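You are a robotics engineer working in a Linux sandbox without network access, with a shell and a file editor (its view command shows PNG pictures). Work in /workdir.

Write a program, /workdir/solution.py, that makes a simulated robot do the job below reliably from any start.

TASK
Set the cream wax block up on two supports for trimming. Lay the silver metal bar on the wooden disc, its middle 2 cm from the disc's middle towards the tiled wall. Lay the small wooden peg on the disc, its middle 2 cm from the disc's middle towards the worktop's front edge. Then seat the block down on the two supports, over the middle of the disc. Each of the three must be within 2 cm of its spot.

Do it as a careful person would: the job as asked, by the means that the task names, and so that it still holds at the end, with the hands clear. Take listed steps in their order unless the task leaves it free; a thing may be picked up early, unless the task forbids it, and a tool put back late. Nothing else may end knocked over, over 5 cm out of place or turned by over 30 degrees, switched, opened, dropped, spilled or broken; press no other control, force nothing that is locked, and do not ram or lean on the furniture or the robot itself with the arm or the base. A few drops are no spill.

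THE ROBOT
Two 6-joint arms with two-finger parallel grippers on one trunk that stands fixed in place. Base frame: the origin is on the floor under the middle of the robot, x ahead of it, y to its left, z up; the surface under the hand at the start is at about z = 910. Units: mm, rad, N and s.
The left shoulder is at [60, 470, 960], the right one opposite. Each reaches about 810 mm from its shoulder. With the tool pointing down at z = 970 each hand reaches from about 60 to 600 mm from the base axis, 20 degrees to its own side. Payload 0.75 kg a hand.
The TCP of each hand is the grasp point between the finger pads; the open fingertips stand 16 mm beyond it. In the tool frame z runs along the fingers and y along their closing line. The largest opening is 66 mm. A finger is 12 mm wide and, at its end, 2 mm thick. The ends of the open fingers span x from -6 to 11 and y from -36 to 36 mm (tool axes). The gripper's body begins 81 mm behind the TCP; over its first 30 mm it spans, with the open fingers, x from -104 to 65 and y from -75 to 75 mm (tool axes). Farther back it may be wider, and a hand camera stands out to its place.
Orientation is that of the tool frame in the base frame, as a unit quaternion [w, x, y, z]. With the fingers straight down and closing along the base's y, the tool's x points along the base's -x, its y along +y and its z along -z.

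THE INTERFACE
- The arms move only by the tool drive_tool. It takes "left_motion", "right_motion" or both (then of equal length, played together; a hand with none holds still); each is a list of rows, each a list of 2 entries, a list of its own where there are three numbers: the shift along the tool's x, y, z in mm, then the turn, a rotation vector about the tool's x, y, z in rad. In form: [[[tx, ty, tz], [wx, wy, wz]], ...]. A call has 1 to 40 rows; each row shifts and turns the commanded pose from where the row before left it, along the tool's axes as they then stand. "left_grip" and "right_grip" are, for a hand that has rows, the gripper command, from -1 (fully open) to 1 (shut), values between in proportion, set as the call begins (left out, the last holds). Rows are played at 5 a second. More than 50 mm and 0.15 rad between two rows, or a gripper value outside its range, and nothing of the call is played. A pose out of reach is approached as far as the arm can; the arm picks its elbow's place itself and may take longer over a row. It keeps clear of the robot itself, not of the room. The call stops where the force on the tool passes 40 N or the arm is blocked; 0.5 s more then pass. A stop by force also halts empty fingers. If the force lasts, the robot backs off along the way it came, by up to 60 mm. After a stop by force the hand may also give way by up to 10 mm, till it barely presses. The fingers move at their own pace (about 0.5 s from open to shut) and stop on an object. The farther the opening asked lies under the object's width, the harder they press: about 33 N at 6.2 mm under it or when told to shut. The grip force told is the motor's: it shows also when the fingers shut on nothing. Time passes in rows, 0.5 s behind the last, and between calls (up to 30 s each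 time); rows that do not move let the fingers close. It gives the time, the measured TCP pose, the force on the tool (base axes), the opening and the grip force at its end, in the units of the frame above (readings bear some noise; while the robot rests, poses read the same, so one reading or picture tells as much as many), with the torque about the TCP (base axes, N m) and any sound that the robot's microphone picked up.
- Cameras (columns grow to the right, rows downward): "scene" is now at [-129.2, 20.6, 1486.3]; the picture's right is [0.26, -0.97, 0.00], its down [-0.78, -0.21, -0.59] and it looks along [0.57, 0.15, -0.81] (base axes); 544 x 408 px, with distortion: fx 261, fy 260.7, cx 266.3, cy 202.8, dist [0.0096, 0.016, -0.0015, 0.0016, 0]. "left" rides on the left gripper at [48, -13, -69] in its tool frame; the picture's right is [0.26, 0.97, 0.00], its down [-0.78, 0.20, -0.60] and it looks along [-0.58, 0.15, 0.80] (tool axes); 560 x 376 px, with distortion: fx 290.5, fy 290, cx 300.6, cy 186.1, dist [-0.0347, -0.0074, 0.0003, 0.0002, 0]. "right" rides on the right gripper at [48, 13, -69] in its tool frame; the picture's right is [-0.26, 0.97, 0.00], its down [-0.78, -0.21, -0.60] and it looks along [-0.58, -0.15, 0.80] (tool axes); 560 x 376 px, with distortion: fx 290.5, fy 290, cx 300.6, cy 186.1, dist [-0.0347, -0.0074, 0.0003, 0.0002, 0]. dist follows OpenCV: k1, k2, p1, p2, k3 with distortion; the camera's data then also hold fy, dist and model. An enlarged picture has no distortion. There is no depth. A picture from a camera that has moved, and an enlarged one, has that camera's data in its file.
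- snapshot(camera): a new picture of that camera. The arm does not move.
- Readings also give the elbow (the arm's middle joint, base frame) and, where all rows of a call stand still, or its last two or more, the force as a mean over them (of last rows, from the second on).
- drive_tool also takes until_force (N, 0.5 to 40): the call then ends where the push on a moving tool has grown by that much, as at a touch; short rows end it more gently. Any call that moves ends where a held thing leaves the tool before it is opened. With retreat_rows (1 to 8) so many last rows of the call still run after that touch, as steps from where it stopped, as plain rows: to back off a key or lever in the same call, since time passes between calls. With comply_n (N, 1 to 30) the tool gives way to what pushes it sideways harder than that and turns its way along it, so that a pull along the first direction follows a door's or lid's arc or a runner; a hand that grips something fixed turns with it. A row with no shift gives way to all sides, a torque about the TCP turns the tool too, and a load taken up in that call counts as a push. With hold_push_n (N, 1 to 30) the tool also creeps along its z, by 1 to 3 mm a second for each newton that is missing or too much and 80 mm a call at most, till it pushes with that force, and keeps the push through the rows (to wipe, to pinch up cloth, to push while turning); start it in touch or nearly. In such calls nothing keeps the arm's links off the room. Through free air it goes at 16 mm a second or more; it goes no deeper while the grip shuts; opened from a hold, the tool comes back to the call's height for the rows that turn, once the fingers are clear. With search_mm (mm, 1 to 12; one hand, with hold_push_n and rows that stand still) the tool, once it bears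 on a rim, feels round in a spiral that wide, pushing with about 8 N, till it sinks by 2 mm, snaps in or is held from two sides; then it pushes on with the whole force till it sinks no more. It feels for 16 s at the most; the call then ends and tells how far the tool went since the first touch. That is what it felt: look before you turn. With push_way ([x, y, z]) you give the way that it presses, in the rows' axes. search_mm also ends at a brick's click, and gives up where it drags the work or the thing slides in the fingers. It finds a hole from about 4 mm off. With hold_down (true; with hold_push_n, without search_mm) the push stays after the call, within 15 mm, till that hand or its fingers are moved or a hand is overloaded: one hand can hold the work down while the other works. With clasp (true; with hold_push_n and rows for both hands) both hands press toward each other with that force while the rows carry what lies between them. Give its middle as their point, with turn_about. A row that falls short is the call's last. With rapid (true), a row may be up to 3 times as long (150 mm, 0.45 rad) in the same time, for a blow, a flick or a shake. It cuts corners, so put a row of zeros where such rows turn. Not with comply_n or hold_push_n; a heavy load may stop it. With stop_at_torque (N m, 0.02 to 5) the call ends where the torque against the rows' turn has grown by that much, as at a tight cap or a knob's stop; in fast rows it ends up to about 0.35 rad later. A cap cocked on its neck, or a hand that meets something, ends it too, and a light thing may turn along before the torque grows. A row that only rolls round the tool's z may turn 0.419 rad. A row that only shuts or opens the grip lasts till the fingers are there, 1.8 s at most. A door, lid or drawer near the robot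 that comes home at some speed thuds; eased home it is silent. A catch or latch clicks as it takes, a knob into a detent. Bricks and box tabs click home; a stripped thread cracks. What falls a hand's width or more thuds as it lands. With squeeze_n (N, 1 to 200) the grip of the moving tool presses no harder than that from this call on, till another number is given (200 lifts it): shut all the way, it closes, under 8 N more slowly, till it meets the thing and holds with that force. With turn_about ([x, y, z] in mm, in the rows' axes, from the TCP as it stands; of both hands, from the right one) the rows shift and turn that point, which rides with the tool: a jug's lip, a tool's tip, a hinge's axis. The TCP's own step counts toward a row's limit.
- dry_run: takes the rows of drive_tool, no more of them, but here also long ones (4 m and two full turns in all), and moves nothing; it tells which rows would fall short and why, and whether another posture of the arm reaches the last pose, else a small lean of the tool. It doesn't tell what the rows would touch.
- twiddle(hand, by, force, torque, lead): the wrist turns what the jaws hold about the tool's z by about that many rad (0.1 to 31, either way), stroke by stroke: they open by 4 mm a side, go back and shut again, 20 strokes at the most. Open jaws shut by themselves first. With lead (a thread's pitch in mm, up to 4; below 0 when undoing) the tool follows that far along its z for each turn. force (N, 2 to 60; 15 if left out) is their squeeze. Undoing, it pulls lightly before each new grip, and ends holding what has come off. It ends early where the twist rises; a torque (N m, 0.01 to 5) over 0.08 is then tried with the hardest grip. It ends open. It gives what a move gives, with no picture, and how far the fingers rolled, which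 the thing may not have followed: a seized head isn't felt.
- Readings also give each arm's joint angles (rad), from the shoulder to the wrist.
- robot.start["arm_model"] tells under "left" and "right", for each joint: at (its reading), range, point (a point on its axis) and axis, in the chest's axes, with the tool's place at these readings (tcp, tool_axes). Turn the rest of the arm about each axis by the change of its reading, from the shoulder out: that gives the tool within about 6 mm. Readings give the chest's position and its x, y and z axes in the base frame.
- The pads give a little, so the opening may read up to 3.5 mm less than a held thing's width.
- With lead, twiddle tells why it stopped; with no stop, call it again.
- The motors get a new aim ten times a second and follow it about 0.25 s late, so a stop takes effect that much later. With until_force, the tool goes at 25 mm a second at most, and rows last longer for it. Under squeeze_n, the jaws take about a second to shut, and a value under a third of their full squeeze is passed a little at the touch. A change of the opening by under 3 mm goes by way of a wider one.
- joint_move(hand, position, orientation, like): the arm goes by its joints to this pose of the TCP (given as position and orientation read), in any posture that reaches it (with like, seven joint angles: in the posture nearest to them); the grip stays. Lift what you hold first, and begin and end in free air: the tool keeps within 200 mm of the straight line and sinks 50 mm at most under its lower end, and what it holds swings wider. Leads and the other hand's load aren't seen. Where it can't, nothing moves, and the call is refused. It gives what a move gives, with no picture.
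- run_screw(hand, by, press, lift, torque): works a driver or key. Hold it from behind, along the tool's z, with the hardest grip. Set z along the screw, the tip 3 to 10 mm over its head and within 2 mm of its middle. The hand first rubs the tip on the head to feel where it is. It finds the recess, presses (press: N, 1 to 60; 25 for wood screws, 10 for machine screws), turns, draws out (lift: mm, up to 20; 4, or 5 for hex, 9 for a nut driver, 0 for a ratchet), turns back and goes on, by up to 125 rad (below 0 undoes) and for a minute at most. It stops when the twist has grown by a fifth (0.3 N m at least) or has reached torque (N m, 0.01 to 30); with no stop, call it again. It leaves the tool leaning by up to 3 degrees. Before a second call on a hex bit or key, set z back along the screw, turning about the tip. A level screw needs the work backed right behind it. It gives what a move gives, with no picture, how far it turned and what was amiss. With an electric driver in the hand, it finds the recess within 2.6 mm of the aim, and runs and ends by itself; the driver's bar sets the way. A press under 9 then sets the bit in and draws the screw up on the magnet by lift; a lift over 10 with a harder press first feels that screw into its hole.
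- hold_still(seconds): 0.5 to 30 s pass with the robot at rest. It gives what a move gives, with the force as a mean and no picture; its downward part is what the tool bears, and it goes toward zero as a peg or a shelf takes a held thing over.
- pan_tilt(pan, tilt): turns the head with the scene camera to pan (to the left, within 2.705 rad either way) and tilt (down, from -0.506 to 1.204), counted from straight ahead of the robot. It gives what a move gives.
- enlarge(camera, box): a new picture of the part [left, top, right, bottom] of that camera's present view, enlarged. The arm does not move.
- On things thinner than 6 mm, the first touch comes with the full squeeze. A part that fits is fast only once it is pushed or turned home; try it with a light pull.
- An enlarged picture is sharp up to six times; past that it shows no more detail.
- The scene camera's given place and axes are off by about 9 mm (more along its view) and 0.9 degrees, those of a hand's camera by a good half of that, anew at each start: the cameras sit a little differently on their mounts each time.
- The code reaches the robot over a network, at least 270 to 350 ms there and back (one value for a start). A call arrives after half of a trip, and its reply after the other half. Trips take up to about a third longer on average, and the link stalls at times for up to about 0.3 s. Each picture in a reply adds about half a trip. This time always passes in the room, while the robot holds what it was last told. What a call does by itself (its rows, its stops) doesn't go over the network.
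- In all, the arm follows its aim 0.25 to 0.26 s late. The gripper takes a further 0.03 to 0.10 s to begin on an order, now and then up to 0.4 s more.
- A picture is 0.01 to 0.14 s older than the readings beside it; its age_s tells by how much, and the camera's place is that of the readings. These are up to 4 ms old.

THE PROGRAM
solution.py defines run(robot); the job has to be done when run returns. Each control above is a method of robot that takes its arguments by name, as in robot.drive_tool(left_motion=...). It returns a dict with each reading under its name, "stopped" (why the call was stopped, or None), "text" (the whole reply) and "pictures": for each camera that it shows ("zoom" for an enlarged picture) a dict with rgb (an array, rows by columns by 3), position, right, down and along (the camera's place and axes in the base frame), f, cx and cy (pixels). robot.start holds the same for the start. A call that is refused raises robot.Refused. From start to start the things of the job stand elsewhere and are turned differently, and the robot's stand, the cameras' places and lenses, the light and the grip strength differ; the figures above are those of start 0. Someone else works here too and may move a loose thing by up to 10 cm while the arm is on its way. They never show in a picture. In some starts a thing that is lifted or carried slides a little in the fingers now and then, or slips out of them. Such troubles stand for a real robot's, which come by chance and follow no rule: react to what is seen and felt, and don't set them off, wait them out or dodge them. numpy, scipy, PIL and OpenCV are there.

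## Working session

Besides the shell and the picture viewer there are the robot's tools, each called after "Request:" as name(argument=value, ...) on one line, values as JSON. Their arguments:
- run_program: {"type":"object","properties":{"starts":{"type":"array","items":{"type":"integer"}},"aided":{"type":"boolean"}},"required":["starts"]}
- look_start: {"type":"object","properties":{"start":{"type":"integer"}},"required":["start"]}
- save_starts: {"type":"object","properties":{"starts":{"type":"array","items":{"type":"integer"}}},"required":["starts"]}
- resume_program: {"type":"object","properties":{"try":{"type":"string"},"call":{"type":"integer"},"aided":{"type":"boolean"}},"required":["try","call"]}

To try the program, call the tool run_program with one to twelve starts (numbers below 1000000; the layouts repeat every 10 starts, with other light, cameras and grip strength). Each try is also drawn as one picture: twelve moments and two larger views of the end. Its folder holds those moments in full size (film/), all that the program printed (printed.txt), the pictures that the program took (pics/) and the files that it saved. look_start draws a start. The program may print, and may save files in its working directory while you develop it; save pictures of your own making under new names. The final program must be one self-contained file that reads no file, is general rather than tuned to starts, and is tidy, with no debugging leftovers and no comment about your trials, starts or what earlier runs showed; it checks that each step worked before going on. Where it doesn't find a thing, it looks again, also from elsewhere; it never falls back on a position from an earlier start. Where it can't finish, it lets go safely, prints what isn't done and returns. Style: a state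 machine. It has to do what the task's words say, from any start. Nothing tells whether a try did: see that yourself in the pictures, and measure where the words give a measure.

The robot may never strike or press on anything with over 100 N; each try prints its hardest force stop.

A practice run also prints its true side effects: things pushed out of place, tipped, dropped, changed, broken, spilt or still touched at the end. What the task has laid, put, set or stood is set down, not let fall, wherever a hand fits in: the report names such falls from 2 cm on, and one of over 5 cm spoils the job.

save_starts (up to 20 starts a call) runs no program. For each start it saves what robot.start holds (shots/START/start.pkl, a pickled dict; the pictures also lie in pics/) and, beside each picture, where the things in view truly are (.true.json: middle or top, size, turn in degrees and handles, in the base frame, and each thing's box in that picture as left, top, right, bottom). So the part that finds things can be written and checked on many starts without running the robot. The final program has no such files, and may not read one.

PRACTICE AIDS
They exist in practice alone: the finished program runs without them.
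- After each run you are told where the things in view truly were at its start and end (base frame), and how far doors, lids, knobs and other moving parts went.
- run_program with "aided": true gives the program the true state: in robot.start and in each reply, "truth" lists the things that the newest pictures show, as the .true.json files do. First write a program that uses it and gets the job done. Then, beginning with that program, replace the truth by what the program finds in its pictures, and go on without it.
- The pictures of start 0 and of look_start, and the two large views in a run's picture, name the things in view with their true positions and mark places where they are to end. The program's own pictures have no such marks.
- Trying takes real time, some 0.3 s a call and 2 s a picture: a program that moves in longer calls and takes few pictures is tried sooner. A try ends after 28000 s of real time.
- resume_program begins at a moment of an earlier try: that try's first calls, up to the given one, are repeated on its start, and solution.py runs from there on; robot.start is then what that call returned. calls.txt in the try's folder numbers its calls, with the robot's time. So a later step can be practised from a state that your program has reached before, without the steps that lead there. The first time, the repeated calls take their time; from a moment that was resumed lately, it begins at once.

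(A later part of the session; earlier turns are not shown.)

```bash
cd /workdir && wc -l src/*.py && cat src/a_geometry.py src/b_map.py
```

```text
  164 src/a_geometry.py
  106 src/b_map.py
  263 src/c_shapes.py
   56 src/d_fingers.py
  152 src/e_arm.py
  211 src/f_plan.py
  372 src/g_job.py
 1324 total
"""Sets a wax block up on two supports, a metal bar and a wooden peg, on a wooden disc.

The head camera finds the things by their outlines and maps the worktop's speckle.
Each hand camera finds its own true pose on that map, which corrects the arm's
readings.  A state machine takes each thing through find, plan, approach, grasp,
carry, set down and check, and goes back a step wherever a check fails.

Lengths are in mm.  Poses are 4 x 4 matrices in the base frame.
"""
import itertools
from collections import Counter, namedtuple

import cv2
import numpy as np
from scipy.optimize import least_squares
from scipy.spatial.transform import Rotation

WORKTOP_Z = 910.0
WORK_AREA = ((255.0, -420.0), (765.0, 540.0))    # corners of the part that is searched
MAP_AREA = ((240.0, -480.0), (860.0, 600.0))
TO_WALL = np.array([1.0, 0.0, 0.0])
UP = np.array([0.0, 0.0, 1.0])


# ---------------------------------------------------------------- geometry

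def pose_of(position=(0, 0, 0), rotation=np.eye(3)):
    pose = np.eye(4)
    pose[:3, :3], pose[:3, 3] = rotation, position
    return pose


def turn(axis, degrees):
    """Rotation matrix about the axis 'x', 'y' or 'z'."""
    return rotation_of(np.eye(3)["xyz".index(axis)] * np.radians(degrees))


def rotation_of(vector):
    return cv2.Rodrigues(np.array(vector, float))[0]


def vector_of(rotation):
    return Rotation.from_matrix(rotation).as_rotvec()


def apply(pose, points):
    return np.asarray(points, float) @ pose[:3, :3].T + pose[:3, 3]


def inverse(pose):
    return pose_of(-pose[:3, :3].T @ pose[:3, 3], pose[:3, :3].T)


def shifted(pose, shift):
    return pose_of(pose[:3, 3] + shift, pose[:3, :3])


def nudged(pose, step):
    """The pose shifted by step[:3] and turned about its own origin by step[3:] (base axes)."""
    return pose_of(pose[:3, 3] + step[:3], rotation_of(step[3:]) @ pose[:3, :3])


def step_between(start, end):
    return np.r_[end[:3, 3] - start[:3, 3], vector_of(end[:3, :3] @ start[:3, :3].T)]


def yaw_of(pose):
    return np.degrees(np.arctan2(pose[1, 0], pose[0, 0]))


def tilt_of(pose):
    return np.degrees(np.arccos(np.clip(pose[2, 2], -1, 1)))


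def half_turn(degrees):
    """The angle of a line, brought into -90 .. 90 degrees."""
    return (degrees + 90) % 180 - 90


def unit(vectors):
    return vectors / np.maximum(np.linalg.norm(vectors, axis=-1, keepdims=True), 1e-9)


def ramp(value, zero_at, one_at):
    return np.clip((value - zero_at) / (one_at - zero_at), 0, 1)


def blur(image, sigma):
    return cv2.GaussianBlur(image.astype(np.float32), (0, 0), sigma)


def grown(mask, radius):
    kernel = cv2.getStructuringElement(cv2.MORPH_ELLIPSE, (2 * radius + 1,) * 2)
    return cv2.dilate(mask.astype(np.uint8), kernel) > 0


def onto_level(eye, points, z):
    """Where the rays from the eye through the points meet the level plane at z."""
    rays = points - eye
    return eye + rays * ((z - eye[2]) / rays[..., 2:])


def level_grid(low, high, step, z):
    """Points of a level plane: rows run along x, columns along y."""
    x, y = np.meshgrid(np.arange(low[0], high[0], step), np.arange(low[1], high[1], step),
                       indexing="ij")
    return np.stack([x, y, np.full(x.shape, z)], axis=-1)


# ---------------------------------------------------------------- pictures

def robot_mask(light):
    """Where the robot hides the room: wide black areas that come in from the picture's rim."""
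    black = ~grown(light > np.percentile(light, 80) - 0.9, 3)
    _, labels = cv2.connectedComponents(black.astype(np.uint8))
    at_rim = np.r_[labels[0], labels[-1], labels[:, 0], labels[:, -1]]
    return grown(black & np.isin(labels, at_rim), 6).astype(np.float32)


class View:
    """A picture with its lens and its camera's pose."""

    def __init__(self, picture):
        axes = np.array([picture["right"], picture["down"], picture["along"]]).T
        self.pose = pose_of(picture["position"], Rotation.from_matrix(axes).as_matrix())
        self.focal = np.array([picture["f"], picture.get("fy", picture["f"])])
        self.centre = np.array([picture["cx"], picture["cy"]])
        self.dist = np.array(picture.get("dist", np.zeros(5)), float)
        red, green, blue = np.moveaxis(np.log(blur(picture["rgb"], 0.8) + 8), -1, 0)
        # Brightness and two hues, as logarithms: light and colour cast only shift them.
        self.colour = np.dstack([(red + 2 * green + blue) / 4, red - green, green - blue])
        self.size = np.array(red.shape[::-1])
        self.robot = robot_mask(self.colour[..., 0])

    @property
    def eye(self):
        return self.pose[:3, 3]

    def project(self, points, pose=None):
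        local = apply(inverse(self.pose if pose is None else pose), points)
        depth = np.maximum(local[..., 2], 1e-3)
        x, y = local[..., 0] / depth, local[..., 1] / depth
        k1, k2, p1, p2, k3 = self.dist
        r2 = np.minimum(x * x + y * y, 3.0)
        gain = 1 + r2 * (k1 + r2 * (k2 + r2 * k3))
        x, y = np.clip(x, -5, 5), np.clip(y, -5, 5)
        bent = np.stack([x * gain + 2 * p1 * x * y + p2 * (r2 + 2 * x * x),
                         y * gain + 2 * p2 * x * y + p1 * (r2 + 2 * y * y)], axis=-1)
        return bent * self.focal + self.centre

    def shows(self, pixels, margin=2):
        return np.all((pixels >= margin) & (pixels <= self.size - 1 - margin), axis=-1)

    def scale_at(self, points):
        """Pixels per mm at these points."""
        return self.focal[0] / np.maximum((points - self.eye) @ self.pose[:3, 2], 1.0)


def sample(image, pixels):
    """The image's values at a two-dimensional array of pixel positions."""
    return cv2.remap(image, pixels.astype(np.float32), None, cv2.INTER_LINEAR,
                     borderMode=cv2.BORDER_REPLICATE)


# ---------------------------------------------------------------- the worktop as a map

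def speckle(view, grid):
    """The worktop's speckle seen from above, at even contrast, and where it shows."""
    pixels = view.project(grid)
    rays = view.eye - grid
    resolved = view.scale_at(grid) * rays[..., 2] / np.linalg.norm(rays, axis=-1) > 0.3
    light = sample(view.colour[..., 0], pixels)
    edges = np.abs(blur(light, 1.0) - blur(light, 3.5)) > 0.1
    valid = ~grown(edges | ~view.shows(pixels) | (sample(view.robot, pixels) > 0), 3) & resolved
    weight = blur(valid, 3.0) + 1e-3
    pattern = (blur(light, 0.7) - blur(light * valid, 3.0) / weight) * valid
    contrast = np.sqrt(blur(pattern ** 2, 8.0) / (blur(valid, 8.0) + 1e-3) + 0.004 ** 2)
    return np.clip(pattern / contrast, -2.5, 2.5).astype(np.float32), valid


class SpeckleMap:
    """The worktop's speckle at 1 mm a pixel; tells where a hand camera truly is."""

    PATCH = 28

    def __init__(self, views):
        self.grid = level_grid(*MAP_AREA, 1.0, WORKTOP_Z)
        patterns, valid = zip(*(speckle(view, self.grid) for view in views))
        self.pattern = (np.sum(patterns, 0) / np.maximum(np.sum(valid, 0), 1)).astype(np.float32)

    def matches(self, view, reach):
        """Pairs of worktop points: where the view's pose puts a patch, and where the map has it."""
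        pattern, valid = speckle(view, self.grid)
        padded = np.pad(self.pattern, reach)
        size, stride = self.PATCH, self.PATCH // 2
        cover = cv2.boxFilter(valid.astype(np.float32), -1, (size, size), anchor=(0, 0))
        seen, mapped = [], []
        for i, j in np.argwhere(cover[:-size:stride, :-size:stride] > 0.6) * stride:
            patch = pattern[i:i + size, j:j + size]
            window = padded[i:i + size + 2 * reach, j:j + size + 2 * reach]
            score = cv2.matchTemplate(window, patch, cv2.TM_CCORR) / (cover[i, j] * size * size)
            a, b = np.unravel_index(score.argmax(), score.shape)
            if score[a, b] > 0.3 and 0 < a < 2 * reach and 0 < b < 2 * reach:
                shift = [a + peak_offset(*score[a - 1:a + 2, b]) - reach,
                         b + peak_offset(*score[a, b - 1:b + 2]) - reach, 0]
                seen.append(self.grid[i, j] + [(size - 1) / 2, (size - 1) / 2, 0])
                mapped.append(seen[-1] + shift)
        return np.array(seen), np.array(mapped)

    def locate(self, view):
        """Corrects the view's pose.  Gives the matched pixels and map points, or None."""
        given = view.pose
        for reach, tolerance in ((60, 3.0), (12, 2.0), (4, 1.2)):
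            seen, mapped = self.matches(view, reach)
            agree = agreeing(seen, mapped, tolerance)
            if agree.sum() < (7 if reach > 4 else max(14, len(seen) / 2)):
                view.pose = given
                return None
            pixels, points = view.project(seen[agree]), mapped[agree]
            view.pose = camera_from_points(view, given, pixels, points)[0]
        return pixels, points


def peak_offset(before, peak, after):
    """Where the parabola through three values peaks, counted from the middle one."""
    return 0.5 * (after - before) / np.maximum(2 * peak - before - after, 1e-6)


def agreeing(seen, mapped, tolerance):
    """Which of the matches agree on one view of a plane."""
    if len(seen) < 7:
        return np.zeros(len(seen), bool)
    _, mask = cv2.findHomography(seen[:, :2], mapped[:, :2], cv2.RANSAC, tolerance,
                                 maxIters=20000, confidence=0.999)
    return mask.ravel() > 0


def camera_from_points(view, expected, pixels, points):
    """The camera pose near the expected one that shows the points at the pixels; its misfit."""
    scale = view.scale_at(points)[:, None]
    doubt = np.array([15, 15, 15, 0.08, 0.08, 0.08])

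    def misfit(step):
        error = (view.project(points, nudged(expected, step)) - pixels) / scale
        return np.r_[error.ravel() / 0.3, step / doubt]

    fit = least_squares(misfit, step_between(expected, view.pose), x_scale=doubt, loss="soft_l1")
    return nudged(expected, fit.x), fit.fun[:-6]


def levelling(head_eye, sightings):
    """The small turn of the head camera that makes its map agree with the hand cameras' views."""
    pivot = np.vstack([points for _, _, points in sightings]).mean(0)

    def correction(tilt):
        rotation = rotation_of([*tilt, 0])
        return pose_of(pivot - rotation @ pivot, rotation)

    def misfit(unknowns):
        move, errors = correction(unknowns[:2]), [unknowns[:2] / 0.02]
        for (view, pixels, points), step in zip(sightings, unknowns[2:].reshape(-1, 6)):
            points = onto_level(apply(move, head_eye), apply(move, points), WORKTOP_Z)
            error = view.project(points, nudged(view.pose, step)) - pixels
            errors.append((error / view.scale_at(points)[:, None]).ravel() / 0.3)
        return np.concatenate(errors)

    fit = least_squares(misfit, np.zeros(2 + 6 * len(sightings)), x_scale="jac", loss="soft_l1")
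    return correction(fit.x[:2])
```

```bash
cd /workdir && cat src/c_shapes.py src/d_fingers.py
```

```text
# ---------------------------------------------------------------- the things' shapes

class Part:
    """A convex part: the hull of some points, rounded off by a radius."""

    def __init__(self, core, radius, is_box=False):
        self.core, self.radius, self.is_box = np.array(core, float), radius, is_box

    def hides(self, points, eye):
        """Which of the points lie behind or inside this part (all in the thing's frame)."""
        if not self.is_box:
            return np.zeros(len(points), bool)
        rays = eye - points + 1e-9
        low = (self.core.min(0) - 0.8 * self.radius - points) / rays
        high = (self.core.max(0) + 0.8 * self.radius - points) / rays
        return np.maximum(np.minimum(low, high).max(1), 0) < np.maximum(low, high).min(1)


def box(x, y, z, radius):
    spans = [(low + radius, high - radius) for low, high in (x, y, z)]
    return Part(list(itertools.product(*spans)), radius, is_box=True)


def drum(diameter, z, radius):
    ring = (diameter / 2 - radius) * np.exp(2j * np.pi * np.arange(60) / 60)
    return Part([(p.real, p.imag, h) for h in (z[0] + radius, z[1] - radius) for p in ring], radius)


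def wooden(tint):
    return ramp(tint[..., 1] + tint[..., 2], 0.22, 0.36) * ramp(tint[..., 1], 0.0, 0.06)


def creamy(tint):
    return (ramp(tint[..., 2], 0.03, 0.07) * ramp(tint[..., 1] + tint[..., 2], 0.36, 0.26)
            * ramp(tint[..., 0], -0.6, -0.3))


def silvery(tint):
    return (ramp(np.abs(tint[..., 2]), 0.14, 0.07) * ramp(tint[..., 0], -1.3, -1.0)
            * (0.5 + 0.5 * ramp(np.abs(tint[..., 0]), 0.05, 0.25)))


def dark(tint):
    return ramp(tint[..., 0], -0.3, -0.6)


# A thing's frame: origin in the middle of its underside, x along its length, z up.
# 'likeness' rates a colour, given relative to the worktop's, from 0 to 1.
Shape = namedtuple("Shape", "size parts likeness round")

SHAPES = {
    "disc": Shape((120, 120, 14), [drum(119.4, (0, 14), 1.0)], wooden, True),
    "pitcher": Shape((124, 124, 112), [drum(116, (109, 112), 1.0)], dark, True),    # its mouth
    "peg": Shape((64, 10, 10), [box((-32, 32), (-5, 5), (0, 10), 1.5)], wooden, False),
    "bar": Shape((110, 22, 12), [box((-55, -31), (-11, 11), (0, 12), 0.5),
                                 box((31, 55), (-11, 11), (0, 12), 0.5),
                                 box((-54, 54), (-11, 11), (0, 2.5), 0.5)], silvery, False),
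    "block": Shape((80, 56, 28), [box((-38, -2), (-25, 25), (16, 28), 3.5),
                                  box((2, 38), (-25, 25), (16, 28), 3.5),
                                  box((-40, 40), (-28, 28), (0, 18), 3.5)], creamy, False),
}
DISC_TOP = WORKTOP_Z + SHAPES["disc"].size[2]


def outline(shape, pose, eye, spacing):
    """Points on the shape's outline as seen from the eye, and their outward normals.

    Both are in the thing's frame.
    """
    eye = apply(inverse(pose), eye)
    along = unit(-eye)
    across = unit(np.cross(along, np.eye(3)[np.abs(along).argmin()]))
    axes = np.array([across, np.cross(along, across), along])
    all_points, all_normals = [], []
    for part in shape.parts:
        local = (part.core - eye) @ axes.T
        flat = (local[:, :2] / local[:, 2:] * 1000).astype(np.float32)
        corners = part.core[cv2.convexHull(flat, returnPoints=False)[:, 0]]
        sides = np.roll(corners, -1, axis=0) - corners
        lengths = np.linalg.norm(np.cross(sides, along), axis=1) + 1e-9
        ends = np.cumsum(lengths)
        way = np.arange(spacing / 2, ends[-1], spacing)
        side = np.searchsorted(ends, way)
        points = corners[side] + sides[side] * (1 - (ends[side] - way) / lengths[side])[:, None]
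        normals = unit(np.cross(sides[side], points - eye))
        normals *= np.sign(np.sum(normals * (points - part.core.mean(0)), axis=1))[:, None]
        points = points + normals * part.radius
        shown = np.ones(len(points), bool)
        for other in shape.parts:
            if other is not part:
                shown &= ~other.hides(points, eye)
        all_points.append(points[shown])
        all_normals.append(normals[shown])
    return np.vstack(all_points), np.vstack(all_normals)


def facing(normals):
    """Splits an outline into its ends and its sides: a mere line in a picture has no ends."""
    ends = np.abs(normals[:, 0]) > 0.3
    return ends, ~ends


def inner_points(shape):
    """Points well inside the thing (its own frame), where its colour is read."""
    return np.vstack([part.core.mean(0) + (part.core[::1 + len(part.core) // 16] - part.core.mean(0))
                      * share for part in shape.parts[:2] for share in (0.3, 0.7)])


# ---------------------------------------------------------------- finding things

EDGE_WEIGHTS = np.array([1.0, 1.5, 2.0], np.float32)    # of brightness and the two hues
ON_LEVEL = np.array([30, 30, 0.05, 0.002, 0.002, 0.5])  # doubt about a thing that lies flat

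Marks = namedtuple("Marks", "view points normals found way weight in_sight")
Fit = namedtuple("Fit", "pose support shown likeness")


def worktop_colour(view):
    """The worktop's colour in this picture: that of the least coloured of its bright pixels."""
    pixels = view.project(level_grid(*MAP_AREA, 6.0, WORKTOP_Z))
    colours = sample(view.colour, pixels)[view.shows(pixels) & (sample(view.robot, pixels) == 0)]
    if len(colours) < 20:
        colours = view.colour.reshape(-1, 3)
    warmth = colours[:, 1] + colours[:, 2]
    return np.median(colours[np.abs(warmth - np.percentile(warmth, 25)) < 0.08], axis=0)


def edges_near(view, points, normals, reach, hidden_by):
    """For outline points, the nearest clear edge in the picture within the reach (mm).

    Gives the edge's pixel, its direction, its weight and whether the point is in sight.
    """
    pixels = view.project(points)
    outward = view.project(points + normals) - pixels
    scale = np.linalg.norm(outward, axis=1)
    offsets = np.linspace(-reach, reach, 33)
    line = pixels[:, None] + outward[:, None] * offsets[:, None]
    gap = (outward * np.maximum(0.6, 1.2 / scale)[:, None])[:, None]
    jump = sample(view.colour, line + gap) - sample(view.colour, line - gap)
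    strength = np.linalg.norm(jump * EDGE_WEIGHTS, axis=-1)
    inner = strength[:, 1:-1]
    peaks = (inner >= strength[:, :-2]) & (inner >= strength[:, 2:])
    rating = peaks * np.sqrt(inner) * (1 - 0.6 * np.abs(offsets[1:-1]) / reach)
    rows, best = np.arange(len(points)), rating.argmax(1) + 1
    fine = peak_offset(strength[rows, best - 1], strength[rows, best], strength[rows, best + 1])
    offset = offsets[best] + np.clip(fine, -1, 1) * (offsets[1] - offsets[0])
    found = pixels + outward * offset[:, None]
    in_sight = view.shows(pixels, 4) & (sample(view.robot, np.stack([pixels, found])).max(0) == 0)
    for shape, pose in hidden_by:
        for part in shape.parts:
            in_sight &= ~part.hides(apply(inverse(pose), points), apply(inverse(pose), view.eye))
    weight = in_sight * peaks.any(1) * ramp(strength[rows, best], 0.03, 0.1)
    return found, outward / scale[:, None] ** 2, weight, in_sight


def fit_shape(shape, views, start, doubt=ON_LEVEL, reach=6.0, hidden_by=()):
    """Moves the shape from the start pose onto its outline in the views.

    'doubt' tells how far the start may be off: shifts and turns in the thing's own axes.
    """
    doubt = np.array([*doubt[:5], 0.001 if shape.round else doubt[5]])

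    def moved_by(step):
        return start @ nudged(np.eye(4), step)

    step = np.zeros(6)
    for span in (reach, reach, 0.6 * reach, 3.0, 2.0, 2.0):
        pose = moved_by(step)
        marks = []
        for view in views:
            points, normals = outline(shape, pose, view.eye, 2.0)
            marks.append(Marks(view, points, normals, *edges_near(
                view, apply(pose, points), normals @ pose[:3, :3].T, span, hidden_by)))
        weight = np.concatenate([mark.weight for mark in marks])

        def gaps(trial):
            moved = moved_by(trial)
            return np.concatenate([
                np.sum((mark.view.project(apply(moved, mark.points)) - mark.found) * mark.way, 1)
                for mark in marks])

        gap = gaps(step)
        slopes = np.array([gaps(step + 1e-4 * axis) - gap for axis in np.eye(6)]).T / 1e-4
        change = np.zeros(6)
        for _ in range(6):
            trust = weight / (1 + ((gap + slopes @ change) / (0.25 * span)) ** 2)
            change = np.linalg.solve((slopes.T * trust) @ slopes + np.diag(doubt ** -2.0),
                                     -slopes.T @ (trust * gap) - step / doubt ** 2)
        step = step + change
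    pose = moved_by(step)
    in_sight = np.concatenate([mark.in_sight for mark in marks])
    on_edge = weight * ramp(np.abs(gaps(step)), 1.8, 0.9)
    ends, sides = (on_edge[group].sum() / max(in_sight[group].sum(), 4)
                   for group in facing(np.vstack([mark.normals for mark in marks])))
    return Fit(pose, np.sqrt(ends * sides), max(mark.in_sight.mean() for mark in marks),
               max(likeness_at(shape, view, pose) for view in views))


def likeness_at(shape, view, pose):
    pixels = view.project(apply(pose, inner_points(shape)))[None]
    in_sight = view.shows(pixels) & (sample(view.robot, pixels) == 0)
    tint = sample(view.colour, pixels)[in_sight] - worktop_colour(view)
    return shape.likeness(tint).sum() / max(len(tint), 4)


def rating_of(fit):
    return fit.support * ramp(fit.likeness, 0.0, 0.5) * ramp(fit.shown, 0.1, 0.5)


def candidates(shape, view, low, high, z, cell):
    """The best level pose of the shape in each cell of an area, by outline and colour."""
    smooth = blur(view.colour * EDGE_WEIGHTS, 0.8)
    by_x, by_y = (cv2.Sobel(smooth, cv2.CV_32F, *order) / 2 for order in ((1, 0), (0, 1)))
    slack = np.ones((3, 3), np.uint8)
    edges = [cv2.dilate(ramp(np.linalg.norm(by_x * np.cos(a) + by_y * np.sin(a), axis=-1),
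                             0.05, 0.25).astype(np.float32), slack)
             for a in np.arange(8) * np.pi / 8]
    layers = [edges[k] - 0.5 * edges[k - 4] for k in range(8)]
    layers.append(shape.likeness(view.colour - worktop_colour(view)).astype(np.float32))
    layers = [layer * (1 - view.robot) for layer in layers]
    step, margin = 2.0, 150
    count, middle_z = int(cell / step), z + inner_points(shape)[:, 2].mean()
    found = []
    for x, y in itertools.product(np.arange(low[0], high[0], cell), np.arange(low[1], high[1], cell)):
        middle = np.array([x + cell / 2, y + cell / 2, z])
        pixels = view.project(level_grid((x - margin, y - margin),
                                         (x + cell + margin, y + cell + margin), step, middle_z))
        in_sight, rim = view.shows(pixels), int(margin / step)
        if not in_sight[rim:-rim, rim:-rim].any():
            continue
        stack = np.array([sample(layer, pixels) * in_sight for layer in layers])
        windows = np.lib.stride_tricks.sliding_window_view(stack, (count, count), axis=(1, 2))

        def gather(layer, points):
            """The layers' mean over the points, for each shift of them within the cell."""
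            flat = onto_level(view.eye, points, middle_z)
            i, j = np.clip(np.round((flat - middle)[:, :2] / step) + rim, 0, 2 * rim).astype(int).T
            return windows[layer, i, j].sum(0) / max(len(points), 1)

        best = []
        for yaw in [0] if shape.round else range(0, 180, 5):
            pose = pose_of(middle, turn("z", yaw))
            points, normals = outline(shape, pose, view.eye, 4.0)
            way = view.project(apply(pose, points + normals)) - view.project(apply(pose, points))
            layer = np.round(np.arctan2(way[:, 1], way[:, 0]) * 8 / np.pi).astype(int) % 8
            ends, sides = (np.maximum(gather(layer[group], apply(pose, points[group])), 0)
                           for group in facing(normals))
            score = np.sqrt(ends * sides) * (0.2 + gather(8, apply(pose, inner_points(shape))))
            i, j = np.unravel_index(score.argmax(), score.shape)
            best.append((score[i, j], pose_of((x + i * step, y + j * step, z), pose[:3, :3])))
        found.append(max(best, key=lambda entry: entry[0]))
    return found


def search(shape, views, low, high, z=WORKTOP_Z, cell=128, doubt=ON_LEVEL):
    """The best fit of the shape within an area of any of the views, or None."""
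    found = [(score, pose, view) for view in views
             for score, pose in candidates(shape, view, low, high, z, cell)]
    found.sort(key=lambda entry: -entry[0])
    fits = [fit_shape(shape, [view], pose, doubt, reach=4.0) for _, pose, view in found[:5]]
    return max(fits, key=rating_of, default=None)


# ---------------------------------------------------------------- the hand camera's mount

TIP = np.array([4.5, 0.0, 16.0])    # the middle between the fingertips, in the tool frame
TIP_HALF_WIDTH = 5.0


def finger_outline(opening):
    """Points on the edges of both fingertips (tool frame), and the way out of the finger at each."""
    points, normals = [], []
    for side in (-1, 1):
        near, far = (TIP + [x, side * opening / 2, 0] for x in (TIP_HALF_WIDTH, -TIP_HALF_WIDTH))
        for start, run, out in ((near, (3.6, side * 8.8, -18), (1, 0, 0.2)),
                                (near, far - near, (0, 0, 1)),
                                (far, (-6.3, side * 1.2, -18), (-1, 0, 0.3))):
            points += [start + share * np.array(run) for share in np.linspace(0.1, 0.9, 12)]
            normals += [out] * 12
    return np.array(points), np.array(normals, float)


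def camera_mount(view, given, opening):
    """The hand camera's true pose in the tool frame, from where it sees the fingertips, or None."""
    points, normals = finger_outline(opening)
    light = view.colour[..., 0]
    doubt = np.array([6, 6, 6, 0.007, 0.007, 0.007])

    def ways_out(mount):
        pixels = view.project(points, mount)
        along = unit(np.gradient(pixels.reshape(6, 12, 2), axis=1).reshape(-1, 2))
        across = along[:, ::-1] * [1, -1]
        outward = view.project(points + normals, mount) - pixels
        return pixels, across * np.sign(np.sum(across * outward, axis=1))[:, None]

    def brightening(places, ways, gap):
        return sample(light, places + gap * ways[:, None]) - sample(light, places - gap * ways[:, None])

    def solved(found, ways, weight, start):
        def misfit(step):
            gaps = np.sum((view.project(points, nudged(given, step)) - found) * ways, axis=1)
            return np.r_[gaps * weight, step / doubt]
        return least_squares(misfit, start, x_scale=doubt, loss="soft_l1")

    found, ways = ways_out(given)
    shifts = np.array(list(itertools.product(range(-64, 65, 2), repeat=2)))
    for finger in (slice(0, 36), slice(36, 72)):
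        rise = brightening(found[finger, None] + shifts, ways[finger], 3.0)
        found[finger] += shifts[np.clip(rise, 0, 0.8).sum(0).argmax()]
    fit = solved(found, ways, 1.0, np.zeros(6))
    for reach in (5, 3):
        pixels, ways = ways_out(nudged(given, fit.x))
        offsets = np.linspace(-reach, reach, 25)
        rise = brightening(pixels[:, None] + ways[:, None] * offsets[:, None], ways, 1.0)
        clear = rise.max(1) > 0.15
        fit = solved(pixels + ways * offsets[rise.argmax(1), None], ways, clear, fit.x)
    return nudged(given, fit.x) if np.mean(clear & (np.abs(fit.fun[:-6]) < 1.5)) > 0.7 else None
```

```bash
cd /workdir && cat src/e_arm.py src/f_plan.py
```

```text
# ---------------------------------------------------------------- the arms

FULL_OPENING = 66.0
FINGERS_DOWN = np.diag([-1.0, 1.0, -1.0])


class Interrupted(Exception):
    """A move ended early."""


def attitude(heading, lean=0.0, roll=0.0):
    """The tool pointing down, its camera facing the heading, its fingers leaning that way."""
    return turn("z", heading) @ turn("x", roll) @ turn("y", -lean) @ FINGERS_DOWN


class Arm:
    """One arm.  Its poses are true ones, as the cameras have them, unless called 'read' or 'aim'."""

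    def __init__(self, robot, name):
        self.robot, self.name = robot, name
        model = robot.start["arm_model"][name]
        _, shoulder, _, elbow, _, wrist, _ = np.array(model["point"])
        self.shoulder = shoulder + robot.start["chest position"]
        self.upper_arm, self.forearm, self.hand = (
            np.linalg.norm(link) for link in (elbow - shoulder, wrist - elbow, model["tcp"] - wrist))
        self.ranges = np.array(model["range"])
        self.side = np.sign(self.shoulder[1])
        self.error = np.zeros(6)    # from the read pose to the true one
        self.take_readings(robot.start)
        self.aim = self.read        # the commanded pose
        self.given_mount = None
        self.mount = None

    def take_readings(self, reply):
        w, x, y, z = reply[self.name + "_orientation"]
        self.read = pose_of(reply[self.name + "_position"], Rotation.from_quat([x, y, z, w]).as_matrix())
        self.opening = reply[self.name + "_width"]

    @property
    def pose(self):
        return nudged(self.read, self.error)

    @property
    def rest_pose(self):
        return nudged(pose_of(self.shoulder + [200, -10 * self.side, 140], attitude(0)), self.error)

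    # -- kinematics, of poses as they are read

    def wrist_from_shoulder(self, read):
        return read[:3, 3] - self.hand * read[:3, 2] - self.shoulder

    def spare_reach(self, read):
        return self.upper_arm + self.forearm - np.linalg.norm(self.wrist_from_shoulder(read))

    def pulled_in(self, read, spare):
        """The pose, drawn level towards the shoulder till the arm has that much reach to spare."""
        wrist = self.wrist_from_shoulder(read)
        limit = np.sqrt((self.upper_arm + self.forearm - spare) ** 2 - wrist[2] ** 2)
        return shifted(read, wrist * [1, 1, 0] * min(limit / np.hypot(*wrist[:2]) - 1, 0))

    def forearm_axes(self, read):
        wrist = self.wrist_from_shoulder(read)
        span = np.linalg.norm(wrist)
        cosine = (span ** 2 + self.forearm ** 2 - self.upper_arm ** 2) / (2 * span * self.forearm)
        pitch = np.arccos(wrist[2] / span) + np.arccos(np.clip(cosine, -1, 1))
        return rotation_of([0, 0, np.arctan2(wrist[1], wrist[0])]) @ rotation_of([0, pitch, 0])

    def wrist_angles(self, read):
        """The sizes of the last three joints' angles."""
        m = self.forearm_axes(read).T @ read[:3, :3]
        return np.abs([np.arctan2(m[1, 2], m[0, 2]), np.arccos(np.clip(m[2, 2], -1, 1)),
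                       np.arctan2(m[2, 1], -m[2, 0])])

    def between(self, start, end, shares):
        """Poses on a straight line.  The hand turns the way round that its wrist allows."""
        ends = []
        for pose in (start, end):
            heading, roll, pitch = Rotation.from_matrix(pose[:3, :3] @ FINGERS_DOWN).as_euler("ZXY", True)
            wrist = self.wrist_from_shoulder(pose)
            outward = np.degrees(np.arctan2(wrist[1], wrist[0]))
            ends.append(np.r_[pose[:3, 3], outward + (heading - outward + 180) % 360 - 180, -pitch, roll])
        mixes = [ends[0] + share * (ends[1] - ends[0]) for share in shares]
        return [pose_of(mix[:3], attitude(*mix[3:])) for mix in mixes]

    # -- moving

    def play(self, aims, opening=None):
        """Drives through these commanded poses, one a row."""
        for first in range(0, len(aims), 40):
            chunk = aims[first:first + 40]
            steps = [inverse(a) @ b for a, b in zip([self.aim] + chunk, chunk)]
            order = {self.name + "_motion": [[step[:3, 3].tolist(), vector_of(step[:3, :3]).tolist()]
                                             for step in steps]}
            if opening is not None:
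                order[self.name + "_grip"] = float(np.clip(1 - 2 * opening / FULL_OPENING, -1, 1))
            reply = self.robot.drive_tool(**order)
            self.take_readings(reply)
            if reply["stopped"]:
                self.aim = self.read
                raise Interrupted(reply["stopped"])
            self.aim = chunk[-1]

    def glide(self, start, end, speed):
        """Commanded poses that ease from one to the other at this top speed (mm/s)."""
        probe = step_between(*self.between(start, end, (0.45, 0.55))) * 10
        rows = 1.5 * max(np.linalg.norm(probe[:3]) * 5 / speed, np.linalg.norm(probe[3:]) / 0.13)
        time = np.linspace(0, 1, int(rows) + 2)[1:]
        return [self.pulled_in(aim, 2.5) for aim in self.between(start, end, time ** 2 * (3 - 2 * time))]

    def move(self, poses, speed=200.0, opening=None):
        """Passes through the poses, without making up for the soft joints' lag."""
        aims = [self.aim]
        for pose in poses:
            aims += self.glide(aims[-1], nudged(pose, -self.error), speed)
        self.play(aims[1:], opening)

    def close_in(self, pose, speed=60.0, opening=None):
        """Moves the commanded pose by what the hand still lacks to this pose."""
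        self.play(self.glide(self.aim, nudged(self.aim, step_between(self.pose, pose)), speed), opening)

    def step(self, shift, speed=60.0):
        self.play(self.glide(self.aim, shifted(self.aim, shift), speed))

    def rise_to(self, z, speed=80.0):
        """Goes straight up to a height, which takes a higher command on these joints."""
        for extra in (15, 3, 3):
            if self.pose[2, 3] < z - 6:
                self.step(UP * (z - self.pose[2, 3] + extra), speed)

    def grip(self, opening):
        self.play([self.aim] * 2, opening)

    # -- seeing

    def look(self, worktop):
        """Takes a picture and corrects the hand's pose by it.  Gives the view and its matches."""
        if self.given_mount is None:
            self.take_readings(self.robot.hold_still(seconds=0.5))
        view = View(self.robot.snapshot(camera=self.name)["pictures"][self.name])
        if self.given_mount is None:
            self.given_mount = inverse(self.read) @ view.pose
        self.read = view.pose @ inverse(self.given_mount)
        if self.mount is None:
            self.mount = camera_mount(view, self.given_mount, self.opening)
        if self.mount is None:
            return view, None
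        view.pose = self.pose @ self.mount
        matches = worktop.locate(view)
        self.error = step_between(self.read, view.pose @ inverse(self.mount))
        return view, matches


# ---------------------------------------------------------------- planning

# Where the fingertips take each thing: places along it, height over its underside, the
# opening beforehand, and the roll of the hand (degrees) that is still harmless at the pick-up.
Hold = namedtuple("Hold", "places height opening easy_roll")
HOLDS = {
    "bar": Hold((-42, 42), 1.5, 46.0, 7.0),    # by a raised end: its middle is too thin
    "peg": Hold((0, -15), 1.5, 34.0, 7.0),
    "block": Hold((0, -10), 4.0, FULL_OPENING, 3.5),
}
LEANS = (0, 8, 16, 22, 28, 34, 40, -10)
ROLLS = (0, 3, -3, 6, -6, 9, -9, 12, -12, 16, -16, 20, -20, 25, -25)
RELEASE_GAP = 12.0    # how much wider than the thing the fingers open to let go

Choice = namedtuple("Choice", "cost tool grip")
Transfer = namedtuple("Transfer", "cost arm pick place")
NO_CHOICE = Choice(np.inf, None, None)


def box_points(x, y, z, spacing=20.0):
    axes = [np.linspace(low, high, int(np.ceil((high - low) / spacing)) + 1) for low, high in (x, y, z)]
    return np.array(list(itertools.product(*axes)))


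HAND_BODY = np.vstack([box_points((-35, 35), (-75, 75), (-112, -75)),     # the fingers' rail
                       box_points((-104, -50), (-27, 27), (-135, -85)),   # the bracket behind
                       box_points((45, 65), (-28, 28), (-100, -55)),      # the camera
                       box_points((-35, 35), (-45, 45), (-225, -130), 30)])
FOREARM = box_points((-45, 45), (-45, 45), (-180, 0), 45)
FINGER = np.array([(x, y, z) for z, low, high, thickness in (
    (16, -1, 10, 2), (8, -3, 12, 6), (0, -6, 13, 9), (-10, -10, 16, 14), (-22, -16, 20, 20),
    (-40, -25, 27, 24), (-60, -25, 27, 24)) for x in (low, (low + high) / 2, high) for y in (0, thickness)])


def hand_points(arm, tool, opening):
    """Points on the hand and the forearm's front half."""
    finger = FINGER + [0, opening / 2, 0]
    forearm = pose_of(arm.shoulder + arm.wrist_from_shoulder(tool), arm.forearm_axes(tool))
    return np.vstack([apply(tool, np.vstack([HAND_BODY, finger, finger * [1, -1, 1]])),
                      apply(forearm, FOREARM)])


def clearance(points, name, pose):
    """The least distance of the points from a thing; zero if one is inside it."""
    local, size = apply(inverse(pose), points), np.array(SHAPES[name].size)
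    if SHAPES[name].round:
        sideways = np.maximum(np.linalg.norm(local[:, :2], axis=1) - size[0] / 2, 0)
    else:
        sideways = np.linalg.norm(np.maximum(np.abs(local[:, :2]) - size[:2] / 2, 0), axis=1)
    return np.hypot(sideways, np.maximum(local[:, 2] - size[2], 0)).min()


def crowding(points, things):
    """The cost of coming this near to the things."""
    cost = 0.0
    for name, pose in things.items():
        least, ample = (12, 35) if name == "pitcher" else (0.5, 7)
        gap = clearance(points, name, pose)
        cost += np.inf if gap < least else 4 * ramp(gap, ample, least) ** 2
    return cost


def posture_cost(arm, tool, opening, things):
    """The cost of holding the tool there: infinite where the arm cannot, or would hit something."""
    read = nudged(tool, -arm.error)
    spare = arm.spare_reach(read)
    if spare < 9 or np.hypot(*arm.wrist_from_shoulder(read)[:2]) < 160:
        return np.inf
    angles = arm.wrist_angles(read)
    if np.any(angles > arm.ranges[4:, 1] - [0.4, 0.1, 0.4]):
        return np.inf
    return (2.5 * ramp(spare, 35, 9) ** 2 + (angles[2] / 1.8) ** 4
            + crowding(hand_points(arm, tool, opening), things))


def grip_on(name, place, lean):
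    """The tool's pose in the thing's frame."""
    rotation, slant = attitude(0, lean), np.radians(lean)
    tip = [place + 3 * np.tan(slant), 0, HOLDS[name].height + TIP_HALF_WIDTH * abs(np.sin(slant))]
    return pose_of(tip - rotation @ TIP, rotation)


def grip_cost(name, place, lean):
    return (lean / 25) ** 2 + 0.7 * HOLDS[name].places.index(place)


def best_tool_pose(arm, thing, grip, opening, easy_roll, low_width, things):
    """The cheapest way to have the hand at a thing's pose: from either end, rolled as need be.

    A rolled hand is raised so that what spans 'low_width' does not dip into the ground.
    """
    best = NO_CHOICE
    for roll, heading in itertools.product(ROLLS, (0, 180)):
        cost = (roll / easy_roll) ** 2
        if cost >= min(best.cost, 12):
            break
        lift = UP * low_width / 2 * abs(np.sin(np.radians(roll)))
        tool = thing @ pose_of(lift, turn("z", heading) @ turn("x", roll)) @ grip
        cost += posture_cost(arm, tool, opening, things)
        if cost < best.cost:
            best = Choice(cost, tool, grip)
    return best


def obstacles(things, name, pose):
    """The things to keep clear of while handling one: not itself, nor the disc that bears it."""
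    harmless = (name, "disc") if pose[2, 3] > DISC_TOP - 4 else (name,)
    return {other: place for other, place in things.items() if other not in harmless}


def plan_pick(arm, name, pose, grip, things):
    hold = HOLDS[name]
    return best_tool_pose(arm, pose, grip, hold.opening, hold.easy_roll, hold.opening,
                          obstacles(things, name, pose))


def plan_place(arm, name, target, grip, things):
    width = SHAPES[name].size[1]
    return best_tool_pose(arm, target, grip, min(width + RELEASE_GAP, FULL_OPENING), 8.0, width,
                          obstacles(things, name, target))


def plan_transfer(arms, name, start, target, things):
    """The cheapest arm and grip that take a thing from the start to the target in one go."""
    best = Transfer(np.inf, None, None, None)
    for lean, place, arm in itertools.product(LEANS, HOLDS[name].places, arms):
        cost = grip_cost(name, place, lean)
        if cost >= best.cost:
            continue
        grip = grip_on(name, place, lean)
        put = plan_place(arm, name, target, grip, things)
        if cost + put.cost >= best.cost:
            continue
        pick = plan_pick(arm, name, start, grip, things)
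        if cost + put.cost + pick.cost < best.cost:
            best = Transfer(cost + put.cost + pick.cost, arm, pick, put)
    return best


def route(arm, start, end, things):
    """Waypoints from the start to the end, swerving round the pitcher where it is in the way."""
    if "pitcher" not in things:
        return [end]
    pitcher = things["pitcher"]
    thirds = arm.between(start, end, (0.3, 0.7))
    options = [[end]] + [
        [shifted(pose, away * unit((pose[:3, 3] - pitcher[:3, 3]) * [1, 1, 0]) + up * UP)
         for pose in thirds] + [end]
        for away, up in ((30, 0), (60, 0), (100, 0), (40, 50), (0, 120))]

    def gap(poses):
        return min(clearance(hand_points(arm, pose, FULL_OPENING), "pitcher", pitcher) for pose in poses)

    enough = min(45, gap([start, end]) - 2)
    gaps = [gap([pose for a, b in zip([start] + option, option)
                 for pose in arm.between(a, b, np.linspace(0, 1, 12))]) for option in options]
    return options[int(np.argmax(np.minimum(gaps, enough)))]


# ---------------------------------------------------------------- where the things belong

STEPS = ("bar", "peg", "block")
SPOTS = {"bar": 20.0, "peg": -20.0, "block": 0.0}    # from the disc's middle towards the wall
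SEAT_HEIGHT = 11.5    # of the block's underside over the disc, on the bar's ends and the peg

# The supports' direction, and a small shift of the whole where the arms are short of room.
Setting = namedtuple("Setting", "yaw shift")


def spot_of(name, disc):
    return disc[:3, 3] * [1, 1, 0] + SPOTS[name] * TO_WALL + DISC_TOP * UP


def target_of(name, things, setting):
    """The pose to give a thing, with those of the earlier steps lying as they do.

    The block lies lengthwise on both raised ends of the bar.  Where the supports run
    askew, each of the three gives way a little so that they stay in line.
    """
    spot = spot_of(name, things["disc"]) + setting.shift
    if name == "bar":
        rotation = turn("z", setting.yaw)
        return pose_of(spot - rotation[:, 0] * (SPOTS[name] * TO_WALL @ rotation[:, 0]) / 2, rotation)
    bar = pose_of(things["bar"][:3, 3] * [1, 1, 0] + DISC_TOP * UP, turn("z", yaw_of(things["bar"])))
    if name == "peg":
        return bar @ pose_of(apply(inverse(bar), spot) * [0.65, 1, 0])
    return bar @ pose_of([0, apply(inverse(bar), things["peg"][:3, 3])[1] / 2, SEAT_HEIGHT])


def choose_setting(arms, things):
    """Supports along the wall and right on their spots, or as near to that as the arms can work."""
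    fixed = {name: pose for name, pose in things.items() if name not in STEPS}

    def cost(setting):
        total = ((setting.yaw - 90) / 10) ** 2 + (np.linalg.norm(setting.shift) / 4) ** 2
        built = dict(fixed)
        for name in STEPS:
            built[name] = target_of(name, built, setting)
            best = 30.0
            for lean, place, arm in itertools.product(LEANS, HOLDS[name].places, arms):
                if grip_cost(name, place, lean) < best:
                    put = plan_place(arm, name, built[name], grip_on(name, place, lean), fixed)
                    best = min(best, grip_cost(name, place, lean) + put.cost)
            total += best
        return total

    plain = min((Setting(yaw, np.zeros(3)) for yaw in range(60, 121, 5)), key=cost)
    return min([plain] + [Setting(plain.yaw, 7 * turn("z", angle)[:, 0]) for angle in range(0, 360, 45)],
               key=cost)
```

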